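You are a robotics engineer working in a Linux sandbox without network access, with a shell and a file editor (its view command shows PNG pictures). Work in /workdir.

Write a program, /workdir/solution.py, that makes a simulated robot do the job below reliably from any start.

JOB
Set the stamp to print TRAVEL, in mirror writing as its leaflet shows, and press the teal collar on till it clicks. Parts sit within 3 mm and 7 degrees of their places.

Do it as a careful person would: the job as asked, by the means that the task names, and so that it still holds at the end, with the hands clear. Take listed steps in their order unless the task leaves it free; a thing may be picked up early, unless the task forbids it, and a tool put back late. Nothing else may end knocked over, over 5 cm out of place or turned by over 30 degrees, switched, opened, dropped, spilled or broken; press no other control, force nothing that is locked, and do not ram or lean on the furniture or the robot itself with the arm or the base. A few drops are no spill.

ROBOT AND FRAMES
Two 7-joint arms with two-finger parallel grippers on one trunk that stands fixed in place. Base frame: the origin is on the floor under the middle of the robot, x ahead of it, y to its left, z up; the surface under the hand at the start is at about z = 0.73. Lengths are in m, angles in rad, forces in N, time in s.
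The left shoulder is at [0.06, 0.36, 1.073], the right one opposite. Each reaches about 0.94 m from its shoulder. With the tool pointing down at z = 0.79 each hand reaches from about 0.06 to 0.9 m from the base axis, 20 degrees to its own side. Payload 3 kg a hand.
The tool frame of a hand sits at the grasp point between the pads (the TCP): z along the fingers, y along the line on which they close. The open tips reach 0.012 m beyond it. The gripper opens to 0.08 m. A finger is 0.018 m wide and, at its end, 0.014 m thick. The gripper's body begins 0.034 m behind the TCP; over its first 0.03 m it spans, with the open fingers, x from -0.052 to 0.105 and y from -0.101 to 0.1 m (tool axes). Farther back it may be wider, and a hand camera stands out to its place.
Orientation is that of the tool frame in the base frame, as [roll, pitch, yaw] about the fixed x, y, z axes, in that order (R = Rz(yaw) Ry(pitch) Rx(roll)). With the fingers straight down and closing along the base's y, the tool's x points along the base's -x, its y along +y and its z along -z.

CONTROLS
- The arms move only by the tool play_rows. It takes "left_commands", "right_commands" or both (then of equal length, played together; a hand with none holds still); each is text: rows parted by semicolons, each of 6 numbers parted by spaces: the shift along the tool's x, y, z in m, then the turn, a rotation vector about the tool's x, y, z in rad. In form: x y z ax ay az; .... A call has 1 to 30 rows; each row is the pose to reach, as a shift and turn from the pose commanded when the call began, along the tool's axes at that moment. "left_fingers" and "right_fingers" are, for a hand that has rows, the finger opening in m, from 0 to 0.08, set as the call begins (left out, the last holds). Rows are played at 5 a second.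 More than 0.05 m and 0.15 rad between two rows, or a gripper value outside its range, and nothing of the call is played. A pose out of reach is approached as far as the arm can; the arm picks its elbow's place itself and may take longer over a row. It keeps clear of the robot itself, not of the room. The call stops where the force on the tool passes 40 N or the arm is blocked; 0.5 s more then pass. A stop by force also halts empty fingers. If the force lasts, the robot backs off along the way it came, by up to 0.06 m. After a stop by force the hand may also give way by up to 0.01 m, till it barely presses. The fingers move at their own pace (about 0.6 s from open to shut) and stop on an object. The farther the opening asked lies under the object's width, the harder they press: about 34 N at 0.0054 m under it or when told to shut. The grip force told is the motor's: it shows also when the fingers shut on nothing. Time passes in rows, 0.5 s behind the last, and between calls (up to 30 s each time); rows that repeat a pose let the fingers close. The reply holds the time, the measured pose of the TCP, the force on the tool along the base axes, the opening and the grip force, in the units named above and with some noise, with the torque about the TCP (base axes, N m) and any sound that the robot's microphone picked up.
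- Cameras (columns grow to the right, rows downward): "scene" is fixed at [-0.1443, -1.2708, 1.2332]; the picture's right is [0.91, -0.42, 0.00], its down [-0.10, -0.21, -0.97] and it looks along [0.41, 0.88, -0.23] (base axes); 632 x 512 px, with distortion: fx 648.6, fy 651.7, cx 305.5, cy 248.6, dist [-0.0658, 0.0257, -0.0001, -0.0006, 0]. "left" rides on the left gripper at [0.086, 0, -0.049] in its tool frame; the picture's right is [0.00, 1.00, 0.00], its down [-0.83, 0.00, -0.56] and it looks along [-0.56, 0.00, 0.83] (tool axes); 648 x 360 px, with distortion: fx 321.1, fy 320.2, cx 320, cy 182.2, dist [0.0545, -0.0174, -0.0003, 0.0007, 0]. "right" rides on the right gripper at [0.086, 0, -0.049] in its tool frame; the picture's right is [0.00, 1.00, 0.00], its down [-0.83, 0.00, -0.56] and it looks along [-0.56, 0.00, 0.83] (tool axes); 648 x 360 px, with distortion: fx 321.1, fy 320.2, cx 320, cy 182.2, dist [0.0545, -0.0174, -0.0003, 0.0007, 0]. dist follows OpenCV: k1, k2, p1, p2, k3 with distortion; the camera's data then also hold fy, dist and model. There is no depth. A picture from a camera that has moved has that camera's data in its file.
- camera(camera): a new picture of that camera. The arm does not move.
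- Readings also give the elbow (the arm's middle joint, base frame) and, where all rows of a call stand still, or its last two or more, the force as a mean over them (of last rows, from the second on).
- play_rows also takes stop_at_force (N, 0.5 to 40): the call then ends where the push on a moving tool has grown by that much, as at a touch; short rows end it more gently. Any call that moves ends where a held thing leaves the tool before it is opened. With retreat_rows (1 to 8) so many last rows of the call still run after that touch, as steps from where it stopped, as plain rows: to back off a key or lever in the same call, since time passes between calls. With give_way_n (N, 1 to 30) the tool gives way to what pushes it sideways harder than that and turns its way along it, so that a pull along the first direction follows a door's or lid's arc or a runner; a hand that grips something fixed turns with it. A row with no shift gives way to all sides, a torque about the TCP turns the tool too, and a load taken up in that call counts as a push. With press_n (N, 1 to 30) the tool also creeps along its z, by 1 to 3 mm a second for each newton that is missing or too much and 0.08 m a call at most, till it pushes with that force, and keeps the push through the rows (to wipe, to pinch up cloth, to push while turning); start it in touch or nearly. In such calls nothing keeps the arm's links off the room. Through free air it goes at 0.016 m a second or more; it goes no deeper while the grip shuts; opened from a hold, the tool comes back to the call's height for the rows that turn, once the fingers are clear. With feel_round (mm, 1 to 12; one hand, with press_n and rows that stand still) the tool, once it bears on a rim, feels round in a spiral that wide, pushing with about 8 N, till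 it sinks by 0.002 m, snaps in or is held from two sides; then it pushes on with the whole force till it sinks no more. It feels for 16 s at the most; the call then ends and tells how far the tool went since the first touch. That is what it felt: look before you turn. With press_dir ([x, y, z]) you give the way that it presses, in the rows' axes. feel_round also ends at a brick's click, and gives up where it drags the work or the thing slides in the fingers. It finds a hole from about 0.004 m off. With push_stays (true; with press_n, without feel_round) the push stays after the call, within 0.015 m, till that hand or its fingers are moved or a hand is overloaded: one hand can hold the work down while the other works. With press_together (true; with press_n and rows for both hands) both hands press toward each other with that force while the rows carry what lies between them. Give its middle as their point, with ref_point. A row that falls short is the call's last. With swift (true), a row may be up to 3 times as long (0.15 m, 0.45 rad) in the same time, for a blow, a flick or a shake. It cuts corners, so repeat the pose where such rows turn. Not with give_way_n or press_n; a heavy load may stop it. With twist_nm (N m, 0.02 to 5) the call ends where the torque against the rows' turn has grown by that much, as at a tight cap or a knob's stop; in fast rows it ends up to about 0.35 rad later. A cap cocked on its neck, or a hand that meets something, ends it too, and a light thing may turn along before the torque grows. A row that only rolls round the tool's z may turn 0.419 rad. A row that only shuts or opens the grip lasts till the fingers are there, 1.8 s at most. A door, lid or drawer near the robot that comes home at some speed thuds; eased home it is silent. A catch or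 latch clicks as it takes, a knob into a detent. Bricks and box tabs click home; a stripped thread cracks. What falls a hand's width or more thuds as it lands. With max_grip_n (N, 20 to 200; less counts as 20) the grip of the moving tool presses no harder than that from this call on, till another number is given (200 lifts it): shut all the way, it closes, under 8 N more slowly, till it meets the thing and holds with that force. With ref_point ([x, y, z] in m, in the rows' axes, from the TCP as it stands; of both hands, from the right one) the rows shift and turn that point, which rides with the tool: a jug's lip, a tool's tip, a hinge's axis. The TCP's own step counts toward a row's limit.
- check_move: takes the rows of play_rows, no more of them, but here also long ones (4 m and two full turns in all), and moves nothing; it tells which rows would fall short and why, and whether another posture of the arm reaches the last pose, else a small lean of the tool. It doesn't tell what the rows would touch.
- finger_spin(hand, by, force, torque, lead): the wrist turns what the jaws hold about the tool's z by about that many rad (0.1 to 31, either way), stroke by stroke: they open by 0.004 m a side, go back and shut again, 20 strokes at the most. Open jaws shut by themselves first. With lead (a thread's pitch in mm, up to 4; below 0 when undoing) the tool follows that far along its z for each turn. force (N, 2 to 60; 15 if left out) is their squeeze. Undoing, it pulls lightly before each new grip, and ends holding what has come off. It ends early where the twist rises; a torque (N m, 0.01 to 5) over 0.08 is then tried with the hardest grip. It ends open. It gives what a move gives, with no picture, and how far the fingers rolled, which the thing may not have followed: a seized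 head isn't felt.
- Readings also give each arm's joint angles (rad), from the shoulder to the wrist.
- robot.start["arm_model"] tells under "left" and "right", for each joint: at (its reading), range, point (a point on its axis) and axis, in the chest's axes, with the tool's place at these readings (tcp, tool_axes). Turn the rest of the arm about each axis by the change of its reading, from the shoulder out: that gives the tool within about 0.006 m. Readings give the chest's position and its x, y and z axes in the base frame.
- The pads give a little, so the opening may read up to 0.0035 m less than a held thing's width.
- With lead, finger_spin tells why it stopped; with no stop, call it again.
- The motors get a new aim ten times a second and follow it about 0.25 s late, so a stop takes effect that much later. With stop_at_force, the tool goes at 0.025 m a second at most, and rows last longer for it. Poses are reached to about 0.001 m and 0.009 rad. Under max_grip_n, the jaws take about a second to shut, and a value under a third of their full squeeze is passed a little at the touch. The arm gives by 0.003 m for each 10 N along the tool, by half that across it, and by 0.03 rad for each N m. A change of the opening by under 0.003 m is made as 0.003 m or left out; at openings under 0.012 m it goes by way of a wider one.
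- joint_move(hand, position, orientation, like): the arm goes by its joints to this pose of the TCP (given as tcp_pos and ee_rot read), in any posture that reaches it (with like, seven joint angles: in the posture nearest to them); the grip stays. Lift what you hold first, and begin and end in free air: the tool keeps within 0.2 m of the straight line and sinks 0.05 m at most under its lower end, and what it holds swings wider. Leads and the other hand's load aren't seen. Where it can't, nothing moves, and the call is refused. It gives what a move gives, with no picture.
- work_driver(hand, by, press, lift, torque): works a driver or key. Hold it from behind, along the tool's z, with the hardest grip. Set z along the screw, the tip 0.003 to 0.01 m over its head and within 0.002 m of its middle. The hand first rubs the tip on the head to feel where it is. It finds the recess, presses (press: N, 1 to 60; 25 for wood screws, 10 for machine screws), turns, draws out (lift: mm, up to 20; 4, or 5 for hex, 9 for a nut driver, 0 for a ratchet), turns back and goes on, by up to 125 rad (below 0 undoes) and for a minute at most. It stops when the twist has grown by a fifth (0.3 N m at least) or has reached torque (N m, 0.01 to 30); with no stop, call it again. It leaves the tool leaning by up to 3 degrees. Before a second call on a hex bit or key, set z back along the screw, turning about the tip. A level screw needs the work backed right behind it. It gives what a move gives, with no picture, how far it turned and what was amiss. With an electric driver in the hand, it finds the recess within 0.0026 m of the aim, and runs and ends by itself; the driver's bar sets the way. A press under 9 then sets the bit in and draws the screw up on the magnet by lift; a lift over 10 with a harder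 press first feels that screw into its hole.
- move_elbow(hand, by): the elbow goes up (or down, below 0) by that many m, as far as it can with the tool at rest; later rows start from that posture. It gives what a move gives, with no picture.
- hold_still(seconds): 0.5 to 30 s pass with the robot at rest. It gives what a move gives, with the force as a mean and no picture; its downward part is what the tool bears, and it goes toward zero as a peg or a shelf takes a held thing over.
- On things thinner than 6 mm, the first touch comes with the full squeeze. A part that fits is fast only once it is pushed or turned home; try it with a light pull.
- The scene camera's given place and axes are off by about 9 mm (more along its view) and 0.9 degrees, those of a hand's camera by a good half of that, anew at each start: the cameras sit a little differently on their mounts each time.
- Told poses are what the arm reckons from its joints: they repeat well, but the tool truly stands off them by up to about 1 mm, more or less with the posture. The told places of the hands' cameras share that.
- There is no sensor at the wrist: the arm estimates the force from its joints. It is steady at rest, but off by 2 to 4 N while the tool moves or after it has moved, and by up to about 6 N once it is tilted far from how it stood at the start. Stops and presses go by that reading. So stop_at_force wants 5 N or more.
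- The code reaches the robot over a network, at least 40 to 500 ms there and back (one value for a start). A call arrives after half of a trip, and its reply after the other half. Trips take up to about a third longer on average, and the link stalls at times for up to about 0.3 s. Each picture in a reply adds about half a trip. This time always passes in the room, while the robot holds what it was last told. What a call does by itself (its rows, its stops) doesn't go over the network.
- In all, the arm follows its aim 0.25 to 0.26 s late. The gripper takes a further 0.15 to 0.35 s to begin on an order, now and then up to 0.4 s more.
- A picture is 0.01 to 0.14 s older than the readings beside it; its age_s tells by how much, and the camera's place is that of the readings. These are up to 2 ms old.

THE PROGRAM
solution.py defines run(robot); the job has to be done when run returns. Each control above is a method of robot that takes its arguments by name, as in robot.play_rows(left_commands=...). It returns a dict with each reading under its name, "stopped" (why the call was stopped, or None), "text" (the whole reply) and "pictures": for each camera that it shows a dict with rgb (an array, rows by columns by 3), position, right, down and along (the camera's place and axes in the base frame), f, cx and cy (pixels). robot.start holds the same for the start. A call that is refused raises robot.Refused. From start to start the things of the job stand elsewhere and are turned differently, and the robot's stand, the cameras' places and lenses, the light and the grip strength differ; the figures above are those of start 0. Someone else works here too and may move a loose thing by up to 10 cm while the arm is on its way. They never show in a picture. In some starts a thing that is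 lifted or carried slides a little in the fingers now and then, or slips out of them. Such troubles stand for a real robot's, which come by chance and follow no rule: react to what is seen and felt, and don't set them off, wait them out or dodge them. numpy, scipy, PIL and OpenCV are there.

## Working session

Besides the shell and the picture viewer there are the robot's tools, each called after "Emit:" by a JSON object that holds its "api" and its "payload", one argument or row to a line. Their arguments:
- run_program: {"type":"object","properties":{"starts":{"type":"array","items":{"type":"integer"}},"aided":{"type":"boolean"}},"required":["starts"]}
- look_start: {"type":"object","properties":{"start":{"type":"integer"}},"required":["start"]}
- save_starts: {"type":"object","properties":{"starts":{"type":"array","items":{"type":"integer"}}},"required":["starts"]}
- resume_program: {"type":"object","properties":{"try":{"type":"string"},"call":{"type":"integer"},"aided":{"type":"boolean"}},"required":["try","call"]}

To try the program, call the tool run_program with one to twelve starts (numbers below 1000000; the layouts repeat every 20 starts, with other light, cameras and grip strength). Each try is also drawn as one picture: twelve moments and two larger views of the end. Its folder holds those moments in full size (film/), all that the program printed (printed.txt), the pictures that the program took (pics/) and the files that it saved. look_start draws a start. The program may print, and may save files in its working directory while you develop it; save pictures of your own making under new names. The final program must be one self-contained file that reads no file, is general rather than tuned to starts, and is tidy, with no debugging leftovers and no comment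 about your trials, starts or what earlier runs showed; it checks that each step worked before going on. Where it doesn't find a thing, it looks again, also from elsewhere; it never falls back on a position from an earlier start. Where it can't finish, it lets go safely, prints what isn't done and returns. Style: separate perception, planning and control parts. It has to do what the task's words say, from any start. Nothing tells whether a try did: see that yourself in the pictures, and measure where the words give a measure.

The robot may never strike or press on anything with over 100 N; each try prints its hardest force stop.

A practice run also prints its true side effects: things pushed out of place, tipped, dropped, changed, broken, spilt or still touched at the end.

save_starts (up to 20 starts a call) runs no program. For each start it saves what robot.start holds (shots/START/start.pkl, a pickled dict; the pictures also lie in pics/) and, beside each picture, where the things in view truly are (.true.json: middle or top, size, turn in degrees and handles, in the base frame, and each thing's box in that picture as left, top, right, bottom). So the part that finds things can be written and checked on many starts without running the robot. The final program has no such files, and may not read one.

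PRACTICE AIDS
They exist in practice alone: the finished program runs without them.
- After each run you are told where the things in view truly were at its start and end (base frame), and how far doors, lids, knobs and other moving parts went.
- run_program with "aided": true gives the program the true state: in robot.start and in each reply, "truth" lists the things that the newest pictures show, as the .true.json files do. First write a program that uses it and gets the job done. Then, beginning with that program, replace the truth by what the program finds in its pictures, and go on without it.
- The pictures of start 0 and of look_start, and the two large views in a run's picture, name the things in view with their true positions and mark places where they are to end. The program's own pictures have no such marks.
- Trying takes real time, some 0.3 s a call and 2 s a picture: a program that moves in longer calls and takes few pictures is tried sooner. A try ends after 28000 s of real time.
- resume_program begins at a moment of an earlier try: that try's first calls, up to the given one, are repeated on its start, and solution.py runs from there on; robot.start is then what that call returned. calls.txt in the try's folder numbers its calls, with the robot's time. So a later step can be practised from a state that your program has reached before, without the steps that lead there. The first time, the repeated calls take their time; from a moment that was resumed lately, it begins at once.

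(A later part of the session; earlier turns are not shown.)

```bash
cd /workdir; mkdir -p tmp; cat > tmp/summ.py <<'E'
import json,pickle,glob
for s in range(20):
    st=pickle.load(open(f'shots/{s}/start.pkl','rb'))
    th={}
    for c in ['scene','left','right']:
        for t in json.load(open(f'shots/{s}/pics/000_{c}.true.json'))['things']:
            th.setdefault(t['name'],t).setdefault('cams',[]).append(c[0])
    print('==',s,st['left_tcp_pos'],st['left_ee_rot'],st['right_tcp_pos'],st['right_ee_rot'],st['chest position'])
    for n in sorted(th):
        t=th[n]
        print('   ',n,t['centre'],t['size'],t['yaw'],t['tilt'],t['foot_top_z'],''.join(t['cams']),{k:v for k,v in t.items() if k not in('name','centre','size','yaw','tilt','foot_top_z','box','cams')} or '')
E
python3 tmp/summ.py
```

```text
== 0 [0.3809, 0.5114, 0.993] [-3.142, 0.0, 3.141] [0.4078, 0.0466, 1.053] [3.138, -0.003, 3.138] [-0.0002, 0.0001, 1.0728]
    letter a block [0.482, -0.035, 0.744] [0.018, 0.028, 0.028] 141.0 0 [0.73, 0.758] slr 
    letter e block [0.477, 0.194, 0.744] [0.015, 0.028, 0.028] -22.0 0 [0.73, 0.758] slr 
    letter l block [0.513, 0.368, 0.744] [0.015, 0.028, 0.028] 157.0 0 [0.73, 0.758] slr 
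    letter o block [0.552, -0.24, 0.744] [0.018, 0.028, 0.028] -96.0 0 [0.73, 0.758] slr 
    letter r block [0.512, -0.096, 0.744] [0.016, 0.028, 0.028] -90.0 0 [0.73, 0.758] slr 
    letter s block [0.502, 0.315, 0.744] [0.016, 0.028, 0.028] -85.0 0 [0.73, 0.758] slr 
    letter t block [0.505, 0.261, 0.744] [0.017, 0.028, 0.028] -155.0 0 [0.73, 0.758] slr 
    letter v block [0.372, -0.118, 0.744] [0.018, 0.028, 0.028] 53.0 0 [0.73, 0.758] slr 
    locking collar [0.396, 0.084, 0.734] [0.136, 0.046, 0.009] -27.0 0 [0.73, 0.739] slr 
    stamp leaflet [0.683, 0.057, 0.863] [0.42, 0.193, 0.265] -89.0 0 [0.73, 0.995] slr 
    type holder [0.379, 0.302, 0.743] [0.136, 0.048, 0.027] 78.0 0 [0.73, 0.757] slr 
== 1 [0.566, 0.3843, 1.059] [-3.142, 0.0, -3.138] [0.5638, -0.0977, 0.999] [-3.141, 0.0, -3.14] [-0.0001, 0.0, 1.0731]
    letter a block [0.279, 0.048, 0.744] [0.018, 0.028, 0.028] -107.0 0 [0.73, 0.758] slr 
    letter e block [0.45, 0.072, 0.744] [0.015, 0.028, 0.028] -10.0 0 [0.73, 0.758] slr 
    letter l block [0.414, 0.267, 0.744] [0.015, 0.028, 0.028] 97.0 0 [0.73, 0.758] slr 
    letter o block [0.552, -0.24, 0.744] [0.018, 0.028, 0.028] -96.0 0 [0.73, 0.758] slr 
    letter r block [0.62, -0.061, 0.744] [0.016, 0.028, 0.028] -176.0 0 [0.73, 0.758] slr 
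    letter s block [0.502, 0.315, 0.744] [0.016, 0.028, 0.028] -85.0 0 [0.73, 0.758] slr 
    letter t block [0.484, 0.148, 0.744] [0.017, 0.028, 0.028] 173.0 0 [0.73, 0.758] slr 
    letter v block [0.611, 0.002, 0.744] [0.018, 0.028, 0.028] -7.0 0 [0.73, 0.758] slr 
    locking collar [0.365, -0.228, 0.734] [0.136, 0.046, 0.009] -154.0 0 [0.73, 0.739] slr 
    stamp leaflet [0.757, -0.032, 0.863] [0.42, 0.193, 0.265] -86.0 0 [0.73, 0.995] slr 
    tape hub [0.484, -0.403, 0.757] [0.038, 0.038, 0.03] -90.0 0 [0.743, 0.772] ssllrr 
    type holder [0.361, 0.008, 0.743] [0.136, 0.048, 0.027] 69.0 0 [0.73, 0.757] slr 
== 2 [0.5015, 0.4251, 1.036] [-3.141, 0.0, 3.142] [0.4793, -0.071, 1.0409] [3.142, -0.002, -3.14] [0.0, -0.0, 1.0728]
    hub block [0.442, -0.345, 0.739] [0.144, 0.144, 0.018] -90.0 0 [0.73, 0.748] slr 
    letter a block [0.618, 0.102, 0.744] [0.018, 0.028, 0.028] -57.0 0 [0.73, 0.758] slr 
    letter e block [0.504, 0.076, 0.744] [0.015, 0.028, 0.028] 44.0 0 [0.73, 0.758] slr 
    letter l block [0.383, 0.249, 0.744] [0.015, 0.028, 0.028] 105.0 0 [0.73, 0.758] slr 
    letter o block [0.552, -0.14, 0.744] [0.018, 0.028, 0.028] -96.0 0 [0.73, 0.758] slr 
    letter r block [0.397, 0.121, 0.744] [0.016, 0.028, 0.028] 2.0 0 [0.73, 0.758] slr 
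    letter s block [0.502, 0.415, 0.744] [0.016, 0.028, 0.028] -85.0 0 [0.73, 0.758] slr 
    letter t block [0.697, 0.346, 0.744] [0.017, 0.028, 0.028] 154.0 0 [0.73, 0.758] slr 
    letter v block [0.282, 0.016, 0.744] [0.018, 0.028, 0.028] 132.0 0 [0.73, 0.758] slr 
    locking collar [0.418, -0.13, 0.734] [0.136, 0.046, 0.009] -82.0 0 [0.73, 0.739] slr 
    stamp leaflet [0.757, 0.094, 0.863] [0.42, 0.193, 0.265] -88.0 0 [0.73, 0.995] slr 
    tape hub [0.484, -0.303, 0.757] [0.038, 0.038, 0.03] -90.0 0 [0.743, 0.772] ssslllrrr 
    type holder [0.509, 0.192, 0.743] [0.136, 0.048, 0.027] 44.0 0 [0.73, 0.757] slr 
== 3 [0.4884, 0.1635, 1.0254] [3.141, 0.0, -3.14] [0.578, -0.274, 1.0679] [3.141, 0.0, -3.141] [0.0001, 0.0, 1.073]
    hub block [0.492, -0.545, 0.739] [0.144, 0.144, 0.018] -90.0 0 [0.73, 0.748] slr 
    letter a block [0.55, -0.119, 0.744] [0.018, 0.028, 0.028] -45.0 0 [0.73, 0.758] slr 
    letter e block [0.349, 0.096, 0.744] [0.015, 0.028, 0.028] 142.0 0 [0.73, 0.758] slr 
    letter l block [0.535, 0.104, 0.744] [0.015, 0.028, 0.028] 36.0 0 [0.73, 0.758] slr 
    letter o block [0.602, -0.34, 0.744] [0.018, 0.028, 0.028] -96.0 0 [0.73, 0.758] slr 
    letter r block [0.645, -0.229, 0.744] [0.016, 0.028, 0.028] 146.0 0 [0.73, 0.758] slr 
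    letter s block [0.552, 0.215, 0.744] [0.016, 0.028, 0.028] -85.0 0 [0.73, 0.758] slr 
    letter t block [0.468, 0.114, 0.744] [0.017, 0.028, 0.028] -99.0 0 [0.73, 0.758] slr 
    letter v block [0.327, -0.31, 0.744] [0.018, 0.028, 0.028] 86.0 0 [0.73, 0.758] slr 
    locking collar [0.395, -0.192, 0.734] [0.136, 0.046, 0.009] -29.0 0 [0.73, 0.739] slr 
    stamp leaflet [0.78, 0.047, 0.863] [0.42, 0.193, 0.265] -104.0 0 [0.73, 0.995] slr 
    tape hub [0.534, -0.503, 0.757] [0.038, 0.038, 0.03] -90.0 0 [0.743, 0.772] ssslllrrr 
    type holder [0.508, -0.035, 0.743] [0.136, 0.048, 0.027] 156.0 0 [0.73, 0.757] slr 
== 4 [0.4301, 0.3957, 1.0464] [-3.142, 0.0, -3.14] [0.5732, -0.0393, 1.0176] [-3.141, 0.0, -3.142] [-0.0, 0.0001, 1.0732]
    letter a block [0.595, -0.034, 0.744] [0.018, 0.028, 0.028] -83.0 0 [0.73, 0.758] slr 
    letter e block [0.572, 0.299, 0.744] [0.015, 0.028, 0.028] 49.0 0 [0.73, 0.758] slr 
    letter l block [0.466, -0.004, 0.744] [0.015, 0.028, 0.028] -77.0 0 [0.73, 0.758] slr 
    letter o block [0.552, -0.24, 0.744] [0.018, 0.028, 0.028] -96.0 0 [0.73, 0.758] slr 
    letter r block [0.44, 0.098, 0.744] [0.016, 0.028, 0.028] 68.0 0 [0.73, 0.758] slr 
    letter s block [0.502, 0.315, 0.744] [0.016, 0.028, 0.028] -85.0 0 [0.73, 0.758] slr 
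    letter t block [0.349, 0.028, 0.744] [0.017, 0.028, 0.028] -55.0 0 [0.73, 0.758] slr 
    letter v block [0.584, 0.092, 0.744] [0.018, 0.028, 0.028] 129.0 0 [0.73, 0.758] slr 
    locking collar [0.425, -0.2, 0.734] [0.136, 0.046, 0.009] -7.0 0 [0.73, 0.739] slr 
    stamp leaflet [0.747, 0.09, 0.863] [0.42, 0.193, 0.265] -96.0 0 [0.73, 0.995] slr 
    type holder [0.503, 0.173, 0.743] [0.136, 0.048, 0.027] 4.0 0 [0.73, 0.757] slr 
== 5 [0.5259, 0.4191, 1.0224] [-3.141, 0.002, 3.14] [0.6657, -0.1332, 0.9858] [-3.142, 0.0, 3.14] [-0.0002, -0.0, 1.0731]
    letter a block [0.568, 0.027, 0.744] [0.018, 0.028, 0.028] -31.0 0 [0.73, 0.758] slr 
    letter e block [0.606, 0.319, 0.744] [0.015, 0.028, 0.028] -171.0 0 [0.73, 0.758] slr 
    letter l block [0.458, 0.27, 0.744] [0.015, 0.028, 0.028] 114.0 0 [0.73, 0.758] slr 
    letter o block [0.552, -0.24, 0.744] [0.018, 0.028, 0.028] -96.0 0 [0.73, 0.758] slr 
    letter r block [0.551, 0.147, 0.744] [0.016, 0.028, 0.028] -117.0 0 [0.73, 0.758] slr 
    letter s block [0.502, 0.315, 0.744] [0.016, 0.028, 0.028] -85.0 0 [0.73, 0.758] slr 
    letter t block [0.678, 0.286, 0.744] [0.017, 0.028, 0.028] -75.0 0 [0.73, 0.758] slr 
    letter v block [0.565, -0.068, 0.744] [0.018, 0.028, 0.028] -175.0 0 [0.73, 0.758] slr 
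    locking collar [0.372, -0.201, 0.734] [0.136, 0.046, 0.009] -179.0 0 [0.73, 0.739] slr 
    stamp leaflet [0.776, 0.011, 0.863] [0.42, 0.193, 0.265] -94.0 0 [0.73, 0.995] slr 
    tape hub [0.484, -0.403, 0.757] [0.038, 0.038, 0.03] -90.0 0 [0.743, 0.772] slr 
    type holder [0.417, 0.039, 0.743] [0.136, 0.048, 0.027] -63.0 0 [0.73, 0.757] slr 
== 6 [0.4227, 0.3413, 0.9885] [-3.141, 0.0, -3.141] [0.4058, -0.0596, 1.0632] [-3.142, 0.0, 3.142] [-0.0002, -0.0001, 1.073]
    letter a block [0.591, 0.258, 0.744] [0.018, 0.028, 0.028] -113.0 0 [0.73, 0.758] slr 
    letter e block [0.595, -0.188, 0.744] [0.015, 0.028, 0.028] 168.0 0 [0.73, 0.758] slr 
    letter l block [0.469, 0.003, 0.744] [0.015, 0.028, 0.028] -129.0 0 [0.73, 0.758] slr 
    letter o block [0.552, -0.29, 0.744] [0.018, 0.028, 0.028] -96.0 0 [0.73, 0.758] slr 
    letter r block [0.433, -0.072, 0.744] [0.016, 0.028, 0.028] -29.0 0 [0.73, 0.758] slr 
    letter s block [0.502, 0.265, 0.744] [0.016, 0.028, 0.028] -85.0 0 [0.73, 0.758] slr 
    letter t block [0.561, 0.178, 0.744] [0.017, 0.028, 0.028] -17.0 0 [0.73, 0.758] slr 
    letter v block [0.521, 0.019, 0.744] [0.018, 0.028, 0.028] -23.0 0 [0.73, 0.758] slr 
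    locking collar [0.456, -0.181, 0.734] [0.136, 0.046, 0.009] 83.0 0 [0.73, 0.739] slr 
    stamp leaflet [0.739, -0.012, 0.863] [0.42, 0.193, 0.265] -85.0 0 [0.73, 0.995] slr 
    type holder [0.471, 0.124, 0.743] [0.136, 0.048, 0.027] -54.0 0 [0.73, 0.757] slr 
== 7 [0.4365, 0.472, 1.0173] [-3.142, -0.002, -3.141] [0.5288, -0.0273, 1.0671] [3.141, 0.0, -3.14] [-0.0, 0.0001, 1.073]
    letter a block [0.396, 0.232, 0.744] [0.018, 0.028, 0.028] -136.0 0 [0.73, 0.758] slr 
    letter e block [0.461, 0.19, 0.744] [0.015, 0.028, 0.028] -67.0 0 [0.73, 0.758] slr 
    letter l block [0.52, 0.224, 0.744] [0.015, 0.028, 0.028] -146.0 0 [0.73, 0.758] slr 
    letter o block [0.552, -0.14, 0.744] [0.018, 0.028, 0.028] -96.0 0 [0.73, 0.758] slr 
    letter r block [0.404, 0.175, 0.744] [0.016, 0.028, 0.028] -13.0 0 [0.73, 0.758] slr 
    letter s block [0.502, 0.415, 0.744] [0.016, 0.028, 0.028] -85.0 0 [0.73, 0.758] slr 
    letter t block [0.387, 0.388, 0.744] [0.017, 0.028, 0.028] -102.0 0 [0.73, 0.758] slr 
    letter v block [0.447, -0.053, 0.744] [0.018, 0.028, 0.028] 121.0 0 [0.73, 0.758] slr 
    locking collar [0.379, -0.152, 0.734] [0.136, 0.046, 0.009] 126.0 0 [0.73, 0.739] slr 
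    stamp leaflet [0.72, 0.219, 0.863] [0.42, 0.193, 0.265] -98.0 0 [0.73, 0.995] slr 
    tape hub [0.484, -0.303, 0.757] [0.038, 0.038, 0.03] -90.0 0 [0.743, 0.772] ssllrr 
    type holder [0.438, 0.046, 0.743] [0.136, 0.048, 0.027] -130.0 0 [0.73, 0.757] slr 
== 8 [0.5107, 0.3705, 1.0333] [-3.142, 0.0, 3.141] [0.6851, -0.0384, 0.9879] [3.14, 0.0, 3.14] [-0.0001, -0.0001, 1.0731]
    letter a block [0.629, -0.053, 0.744] [0.018, 0.028, 0.028] 112.0 0 [0.73, 0.758] slr 
    letter e block [0.612, 0.253, 0.744] [0.015, 0.028, 0.028] -112.0 0 [0.73, 0.758] slr 
    letter l block [0.435, 0.258, 0.744] [0.015, 0.028, 0.028] -54.0 0 [0.73, 0.758] slr 
    letter o block [0.602, -0.24, 0.744] [0.018, 0.028, 0.028] -96.0 0 [0.73, 0.758] slr 
    letter r block [0.569, 0.151, 0.744] [0.016, 0.028, 0.028] 142.0 0 [0.73, 0.758] slr 
    letter s block [0.552, 0.315, 0.744] [0.016, 0.028, 0.028] -85.0 0 [0.73, 0.758] slr 
    letter t block [0.719, 0.326, 0.744] [0.017, 0.028, 0.028] 8.0 0 [0.73, 0.758] slr 
    letter v block [0.615, 0.199, 0.744] [0.018, 0.028, 0.028] 69.0 0 [0.73, 0.758] slr 
    locking collar [0.438, -0.126, 0.734] [0.136, 0.046, 0.009] -117.0 0 [0.73, 0.739] slr 
    stamp leaflet [0.823, 0.042, 0.863] [0.42, 0.193, 0.265] -85.0 0 [0.73, 0.995] slr 
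    type holder [0.462, 0.134, 0.743] [0.136, 0.048, 0.027] -60.0 0 [0.73, 0.757] slr 
== 9 [0.6265, 0.2514, 1.0316] [3.141, 0.0, -3.14] [0.5207, -0.2613, 1.0765] [-3.142, 0.003, -3.142] [-0.0001, 0.0, 1.0731]
    hub block [0.442, -0.445, 0.739] [0.144, 0.144, 0.018] -90.0 0 [0.73, 0.748] slr 
    letter a block [0.423, -0.025, 0.744] [0.018, 0.028, 0.028] 36.0 0 [0.73, 0.758] slr 
    letter e block [0.679, 0.318, 0.744] [0.015, 0.028, 0.028] 38.0 0 [0.73, 0.758] slr 
    letter l block [0.598, 0.292, 0.744] [0.015, 0.028, 0.028] 29.0 0 [0.73, 0.758] slr 
    letter o block [0.552, -0.24, 0.744] [0.018, 0.028, 0.028] -96.0 0 [0.73, 0.758] slr 
    letter r block [0.37, 0.049, 0.744] [0.016, 0.028, 0.028] 178.0 0 [0.73, 0.758] slr 
    letter s block [0.502, 0.315, 0.744] [0.016, 0.028, 0.028] -85.0 0 [0.73, 0.758] slr 
    letter t block [0.414, 0.128, 0.744] [0.017, 0.028, 0.028] 32.0 0 [0.73, 0.758] slr 
    letter v block [0.433, -0.098, 0.744] [0.018, 0.028, 0.028] 175.0 0 [0.73, 0.758] slr 
    locking collar [0.525, 0.185, 0.734] [0.136, 0.046, 0.009] 66.0 0 [0.73, 0.739] slr 
    stamp leaflet [0.762, 0.027, 0.863] [0.42, 0.193, 0.265] -103.0 0 [0.73, 0.995] slr 
    tape hub [0.484, -0.403, 0.757] [0.038, 0.038, 0.03] -90.0 0 [0.743, 0.772] ssslllrrr 
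    type holder [0.464, -0.201, 0.743] [0.136, 0.048, 0.027] -99.0 0 [0.73, 0.757] slr 
== 10 [0.4809, 0.355, 1.0492] [-3.142, 0.0, -3.142] [0.6167, -0.0374, 0.9866] [-3.141, -0.002, 3.142] [-0.0001, 0.0001, 1.073]
    hub block [0.442, -0.345, 0.739] [0.144, 0.144, 0.018] -90.0 0 [0.73, 0.748] slr 
    letter a block [0.306, 0.253, 0.744] [0.018, 0.028, 0.028] -127.0 0 [0.73, 0.758] slr 
    letter e block [0.459, 0.198, 0.744] [0.015, 0.028, 0.028] -28.0 0 [0.73, 0.758] slr 
    letter l block [0.537, 0.153, 0.744] [0.015, 0.028, 0.028] -104.0 0 [0.73, 0.758] slr 
    letter o block [0.552, -0.14, 0.744] [0.018, 0.028, 0.028] -96.0 0 [0.73, 0.758] slr 
    letter r block [0.334, 0.149, 0.744] [0.016, 0.028, 0.028] 84.0 0 [0.73, 0.758] slr 
    letter s block [0.502, 0.415, 0.744] [0.016, 0.028, 0.028] -85.0 0 [0.73, 0.758] slr 
    letter t block [0.623, 0.445, 0.744] [0.017, 0.028, 0.028] -40.0 0 [0.73, 0.758] slr 
    letter v block [0.565, 0.097, 0.744] [0.018, 0.028, 0.028] 148.0 0 [0.73, 0.758] slr 
    locking collar [0.433, 0.067, 0.734] [0.136, 0.046, 0.009] -169.0 0 [0.73, 0.739] slr 
    stamp leaflet [0.713, 0.154, 0.863] [0.42, 0.193, 0.265] -89.0 0 [0.73, 0.995] slr 
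    tape hub [0.484, -0.303, 0.757] [0.038, 0.038, 0.03] -90.0 0 [0.743, 0.772] ssllrr 
    type holder [0.454, -0.071, 0.743] [0.136, 0.048, 0.027] 7.0 0 [0.73, 0.757] slr 
== 11 [0.4455, 0.5023, 1.0046] [-3.141, -0.002, -3.14] [0.5383, 0.0061, 1.0732] [-3.142, 0.0, 3.142] [-0.0001, -0.0001, 1.073]
    letter a block [0.567, 0.263, 0.744] [0.018, 0.028, 0.028] 104.0 0 [0.73, 0.758] slr 
    letter e block [0.492, 0.24, 0.744] [0.015, 0.028, 0.028] 152.0 0 [0.73, 0.758] slr 
    letter l block [0.328, 0.051, 0.744] [0.015, 0.028, 0.028] 53.0 0 [0.73, 0.758] slr 
    letter o block [0.552, -0.19, 0.744] [0.018, 0.028, 0.028] -96.0 0 [0.73, 0.758] slr 
    letter r block [0.565, 0.075, 0.744] [0.016, 0.028, 0.028] -161.0 0 [0.73, 0.758] slr 
    letter s block [0.502, 0.365, 0.744] [0.016, 0.028, 0.028] -85.0 0 [0.73, 0.758] slr 
    letter t block [0.59, 0.364, 0.744] [0.017, 0.028, 0.028] 46.0 0 [0.73, 0.758] slr 
    letter v block [0.45, -0.041, 0.744] [0.018, 0.028, 0.028] 72.0 0 [0.73, 0.758] slr 
    locking collar [0.578, -0.056, 0.734] [0.136, 0.046, 0.009] 96.0 0 [0.73, 0.739] slr 
    stamp leaflet [0.747, 0.153, 0.863] [0.42, 0.193, 0.265] -84.0 0 [0.73, 0.995] slr 
    type holder [0.476, 0.126, 0.743] [0.136, 0.048, 0.027] -117.0 0 [0.73, 0.757] slr 
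== 12 [0.4722, 0.497, 1.0748] [-3.141, 0.0, -3.141] [0.6409, -0.044, 1.0338] [-3.142, 0.0, 3.141] [-0.0001, -0.0001, 1.0731]
    letter a block [0.609, 0.059, 0.744] [0.018, 0.028, 0.028] -52.0 0 [0.73, 0.758] slr 
    letter e block [0.633, 0.373, 0.744] [0.015, 0.028, 0.028] -115.0 0 [0.73, 0.758] slr 
    letter l block [0.429, 0.219, 0.744] [0.015, 0.028, 0.028] -115.0 0 [0.73, 0.758] slr 
    letter o block [0.602, -0.14, 0.744] [0.018, 0.028, 0.028] -96.0 0 [0.73, 0.758] slr 
    letter r block [0.545, 0.24, 0.744] [0.016, 0.028, 0.028] 83.0 0 [0.73, 0.758] slr 
    letter s block [0.552, 0.415, 0.744] [0.016, 0.028, 0.028] -85.0 0 [0.73, 0.758] slr 
    letter t block [0.502, 0.275, 0.744] [0.017, 0.028, 0.028] 157.0 0 [0.73, 0.758] slr 
    letter v block [0.648, 0.146, 0.744] [0.018, 0.028, 0.028] 153.0 0 [0.73, 0.758] slr 
    locking collar [0.449, 0.003, 0.734] [0.136, 0.046, 0.009] 101.0 0 [0.73, 0.739] slr 
    stamp leaflet [0.82, 0.124, 0.863] [0.42, 0.193, 0.265] -100.0 0 [0.73, 0.995] slr 
    type holder [0.611, 0.251, 0.743] [0.136, 0.048, 0.027] 95.0 0 [0.73, 0.757] slr 
== 13 [0.4037, 0.3485, 1.0082] [-3.142, 0.0, -3.14] [0.6746, -0.0424, 0.9808] [-3.142, 0.0, 3.141] [-0.0001, -0.0001, 1.0728]
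    letter a block [0.553, 0.152, 0.744] [0.018, 0.028, 0.028] 137.0 0 [0.73, 0.758] slr 
    letter e block [0.591, 0.255, 0.744] [0.015, 0.028, 0.028] -172.0 0 [0.73, 0.758] slr 
    letter l block [0.402, 0.262, 0.744] [0.015, 0.028, 0.028] -3.0 0 [0.73, 0.758] slr 
    letter o block [0.602, -0.14, 0.744] [0.018, 0.028, 0.028] -96.0 0 [0.73, 0.758] slr 
    letter r block [0.482, 0.044, 0.744] [0.016, 0.028, 0.028] -97.0 0 [0.73, 0.758] slr 
    letter s block [0.552, 0.415, 0.744] [0.016, 0.028, 0.028] -85.0 0 [0.73, 0.758] slr 
    letter t block [0.546, 0.234, 0.744] [0.017, 0.028, 0.028] -101.0 0 [0.73, 0.758] slr 
    letter v block [0.62, 0.181, 0.744] [0.018, 0.028, 0.028] 87.0 0 [0.73, 0.758] slr 
    locking collar [0.566, -0.011, 0.734] [0.136, 0.046, 0.009] 71.0 0 [0.73, 0.739] slr 
    stamp leaflet [0.799, 0.205, 0.863] [0.42, 0.193, 0.265] -80.0 0 [0.73, 0.995] slr 
    type holder [0.476, 0.156, 0.743] [0.136, 0.048, 0.027] -94.0 0 [0.73, 0.757] slr 
== 14 [0.5124, 0.26, 1.0493] [3.141, 0.0, -3.14] [0.6199, -0.1961, 1.039] [-3.142, 0.0, 3.141] [-0.0, 0.0, 1.0731]
    hub block [0.442, -0.445, 0.739] [0.144, 0.144, 0.018] -90.0 0 [0.73, 0.748] slr 
    letter a block [0.599, 0.139, 0.744] [0.018, 0.028, 0.028] -36.0 0 [0.73, 0.758] slr 
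    letter e block [0.565, 0.054, 0.744] [0.015, 0.028, 0.028] -102.0 0 [0.73, 0.758] slr 
    letter l block [0.559, 0.203, 0.744] [0.015, 0.028, 0.028] -16.0 0 [0.73, 0.758] slr 
    letter o block [0.552, -0.24, 0.744] [0.018, 0.028, 0.028] -96.0 0 [0.73, 0.758] slr 
    letter r block [0.485, 0.075, 0.744] [0.016, 0.028, 0.028] 83.0 0 [0.73, 0.758] slr 
    letter s block [0.502, 0.315, 0.744] [0.016, 0.028, 0.028] -85.0 0 [0.73, 0.758] slr 
    letter t block [0.495, -0.097, 0.744] [0.017, 0.028, 0.028] -146.0 0 [0.73, 0.758] slr 
    letter v block [0.482, -0.012, 0.744] [0.018, 0.028, 0.028] -145.0 0 [0.73, 0.758] slr 
    locking collar [0.404, -0.206, 0.734] [0.136, 0.046, 0.009] 25.0 0 [0.73, 0.739] slr 
    stamp leaflet [0.777, 0.07, 0.863] [0.42, 0.193, 0.265] -91.0 0 [0.73, 0.995] slr 
    tape hub [0.484, -0.403, 0.757] [0.038, 0.038, 0.03] -90.0 0 [0.743, 0.772] ssslllrrr 
    type holder [0.381, 0.055, 0.743] [0.136, 0.048, 0.027] -171.0 0 [0.73, 0.757] slr 
== 15 [0.5781, 0.3715, 1.0438] [-3.142, 0.0, -3.14] [0.5825, -0.1481, 0.9981] [-3.142, 0.0, -3.141] [-0.0001, -0.0, 1.0729]
    letter a block [0.504, 0.042, 0.744] [0.018, 0.028, 0.028] 89.0 0 [0.73, 0.758] slr 
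    letter e block [0.502, 0.096, 0.744] [0.015, 0.028, 0.028] -109.0 0 [0.73, 0.758] slr 
    letter l block [0.443, 0.066, 0.744] [0.015, 0.028, 0.028] 62.0 0 [0.73, 0.758] slr 
    letter o block [0.552, -0.29, 0.744] [0.018, 0.028, 0.028] -96.0 0 [0.73, 0.758] slr 
    letter r block [0.47, -0.249, 0.744] [0.016, 0.028, 0.028] -120.0 0 [0.73, 0.758] slr 
    letter s block [0.502, 0.265, 0.744] [0.016, 0.028, 0.028] -85.0 0 [0.73, 0.758] slr 
    letter t block [0.48, 0.215, 0.744] [0.017, 0.028, 0.028] 57.0 0 [0.73, 0.758] slr 
    letter v block [0.571, 0.083, 0.744] [0.018, 0.028, 0.028] -105.0 0 [0.73, 0.758] slr 
    locking collar [0.322, -0.167, 0.734] [0.136, 0.046, 0.009] 105.0 0 [0.73, 0.739] slr 
    stamp leaflet [0.745, 0.087, 0.863] [0.42, 0.193, 0.265] -83.0 0 [0.73, 0.995] slr 
    type holder [0.375, -0.014, 0.743] [0.136, 0.048, 0.027] 178.0 0 [0.73, 0.757] slr 
== 16 [0.5684, 0.2032, 1.0018] [-3.141, 0.0, -3.141] [0.5235, -0.2036, 1.0776] [3.141, 0.0, -3.142] [0.0, 0.0, 1.073]
    letter a block [0.456, -0.037, 0.744] [0.018, 0.028, 0.028] 12.0 0 [0.73, 0.758] slr 
    letter e block [0.531, 0.255, 0.744] [0.015, 0.028, 0.028] -171.0 0 [0.73, 0.758] slr 
    letter l block [0.567, -0.112, 0.744] [0.015, 0.028, 0.028] -89.0 0 [0.73, 0.758] slr 
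    letter o block [0.602, -0.34, 0.744] [0.018, 0.028, 0.028] -96.0 0 [0.73, 0.758] slr 
    letter r block [0.422, -0.356, 0.744] [0.016, 0.028, 0.028] -12.0 0 [0.73, 0.758] slr 
    letter s block [0.552, 0.215, 0.744] [0.016, 0.028, 0.028] -85.0 0 [0.73, 0.758] slr 
    letter t block [0.633, -0.172, 0.744] [0.017, 0.028, 0.028] 21.0 0 [0.73, 0.758] slr 
    letter v block [0.499, -0.106, 0.744] [0.018, 0.028, 0.028] 80.0 0 [0.73, 0.758] slr 
    locking collar [0.388, -0.076, 0.734] [0.136, 0.046, 0.009] -74.0 0 [0.73, 0.739] slr 
    stamp leaflet [0.792, -0.074, 0.863] [0.42, 0.193, 0.265] -96.0 0 [0.73, 0.995] slr 
    tape hub [0.534, -0.503, 0.757] [0.038, 0.038, 0.03] -90.0 0 [0.743, 0.772] ssllrr 
    type holder [0.556, 0.009, 0.743] [0.136, 0.048, 0.027] 112.0 0 [0.73, 0.757] slr 
== 17 [0.4848, 0.226, 1.0094] [-3.141, -0.002, -3.14] [0.5468, -0.2252, 1.0271] [-3.142, 0.0, -3.141] [-0.0, -0.0, 1.0731]
    hub block [0.442, -0.495, 0.739] [0.144, 0.144, 0.018] -90.0 0 [0.73, 0.748] slr 
    letter a block [0.411, -0.028, 0.744] [0.018, 0.028, 0.028] 93.0 0 [0.73, 0.758] slr 
    letter e block [0.564, 0.149, 0.744] [0.015, 0.028, 0.028] -152.0 0 [0.73, 0.758] slr 
    letter l block [0.346, 0.126, 0.744] [0.015, 0.028, 0.028] -32.0 0 [0.73, 0.758] slr 
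    letter o block [0.552, -0.29, 0.744] [0.018, 0.028, 0.028] -96.0 0 [0.73, 0.758] slr 
    letter r block [0.513, 0.087, 0.744] [0.016, 0.028, 0.028] 94.0 0 [0.73, 0.758] slr 
    letter s block [0.502, 0.265, 0.744] [0.016, 0.028, 0.028] -85.0 0 [0.73, 0.758] slr 
    letter t block [0.455, 0.038, 0.744] [0.017, 0.028, 0.028] 36.0 0 [0.73, 0.758] slr 
    letter v block [0.652, -0.306, 0.744] [0.018, 0.028, 0.028] -6.0 0 [0.73, 0.758] slr 
    locking collar [0.347, -0.209, 0.734] [0.136, 0.046, 0.009] -133.0 0 [0.73, 0.739] slr 
    stamp leaflet [0.725, 0.071, 0.863] [0.42, 0.193, 0.265] -91.0 0 [0.73, 0.995] slr 
    tape hub [0.484, -0.453, 0.757] [0.038, 0.038, 0.03] -90.0 0 [0.743, 0.772] ssssllllrrrr 
    type holder [0.537, -0.097, 0.743] [0.136, 0.048, 0.027] -141.0 0 [0.73, 0.757] slr 
== 18 [0.4789, 0.4839, 1.078] [3.141, 0.0, -3.142] [0.5128, -0.0864, 1.0092] [3.14, 0.002, 3.141] [-0.0, -0.0, 1.0728]
    letter a block [0.524, 0.367, 0.744] [0.018, 0.028, 0.028] -116.0 0 [0.73, 0.758] slr 
    letter e block [0.506, 0.164, 0.744] [0.015, 0.028, 0.028] -87.0 0 [0.73, 0.758] slr 
    letter l block [0.383, 0.139, 0.744] [0.015, 0.028, 0.028] -48.0 0 [0.73, 0.758] slr 
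    letter o block [0.552, -0.24, 0.744] [0.018, 0.028, 0.028] -96.0 0 [0.73, 0.758] slr 
    letter r block [0.453, -0.12, 0.744] [0.016, 0.028, 0.028] -41.0 0 [0.73, 0.758] slr 
    letter s block [0.502, 0.315, 0.744] [0.016, 0.028, 0.028] -85.0 0 [0.73, 0.758] slr 
    letter t block [0.373, 0.21, 0.744] [0.017, 0.028, 0.028] 158.0 0 [0.73, 0.758] slr 
    letter v block [0.445, -0.266, 0.744] [0.018, 0.028, 0.028] -124.0 0 [0.73, 0.758] slr 
    locking collar [0.352, -0.111, 0.734] [0.136, 0.046, 0.009] 62.0 0 [0.73, 0.739] slr 
    stamp leaflet [0.673, 0.138, 0.863] [0.42, 0.193, 0.265] -95.0 0 [0.73, 0.995] slr 
    type holder [0.509, 0.033, 0.743] [0.136, 0.048, 0.027] 97.0 0 [0.73, 0.757] slr 
== 19 [0.4855, 0.3387, 0.9918] [3.141, 0.0, -3.141] [0.6729, -0.1478, 1.0096] [3.141, -0.002, -3.14] [0.0, -0.0001, 1.0731]
    letter a block [0.302, 0.114, 0.744] [0.018, 0.028, 0.028] 56.0 0 [0.73, 0.758] slr 
    letter e block [0.464, -0.078, 0.744] [0.015, 0.028, 0.028] -72.0 0 [0.73, 0.758] slr 
    letter l block [0.299, 0.029, 0.744] [0.015, 0.028, 0.028] 158.0 0 [0.73, 0.758] slr 
    letter o block [0.552, -0.24, 0.744] [0.018, 0.028, 0.028] -96.0 0 [0.73, 0.758] slr 
    letter r block [0.55, 0.001, 0.744] [0.016, 0.028, 0.028] 41.0 0 [0.73, 0.758] slr 
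    letter s block [0.502, 0.315, 0.744] [0.016, 0.028, 0.028] -85.0 0 [0.73, 0.758] slr 
    letter t block [0.528, 0.207, 0.744] [0.017, 0.028, 0.028] 141.0 0 [0.73, 0.758] slr 
    letter v block [0.46, 0.243, 0.744] [0.018, 0.028, 0.028] -63.0 0 [0.73, 0.758] slr 
    locking collar [0.379, -0.171, 0.734] [0.136, 0.046, 0.009] 28.0 0 [0.73, 0.739] slr 
    stamp leaflet [0.694, 0.02, 0.863] [0.42, 0.193, 0.265] -92.0 0 [0.73, 0.995] slr 
    tape hub [0.484, -0.403, 0.757] [0.038, 0.038, 0.03] -90.0 0 [0.743, 0.772] slr 
    type holder [0.417, 0.06, 0.743] [0.136, 0.048, 0.027] -13.0 0 [0.73, 0.757] slr 
```

```bash
cd /workdir; cat > tmp/mont.py <<'E'
import cv2,numpy as np
for k in range(5):
    rows=[]
    for s in range(4*k,4*k+4):
        a=cv2.imread(f'shots/{s}/pics/000_scene.png');r=cv2.imread(f'shots/{s}/pics/000_right.png');l=cv2.imread(f'shots/{s}/pics/000_left.png')
        a=cv2.resize(a,(444,360))
        r=cv2.resize(r,(648,360));l=cv2.resize(l,(648,360))
        im=np.hstack([a,l[::-1,::-1],r[::-1,::-1]]).copy()
        cv2.putText(im,str(s),(5,25),0,1,(0,255,255),2)
        rows.append(im)
    cv2.imwrite(f'tmp/m{k}.png',np.vstack(rows))
E
python3 tmp/mont.py
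```

```text
(no output)
```

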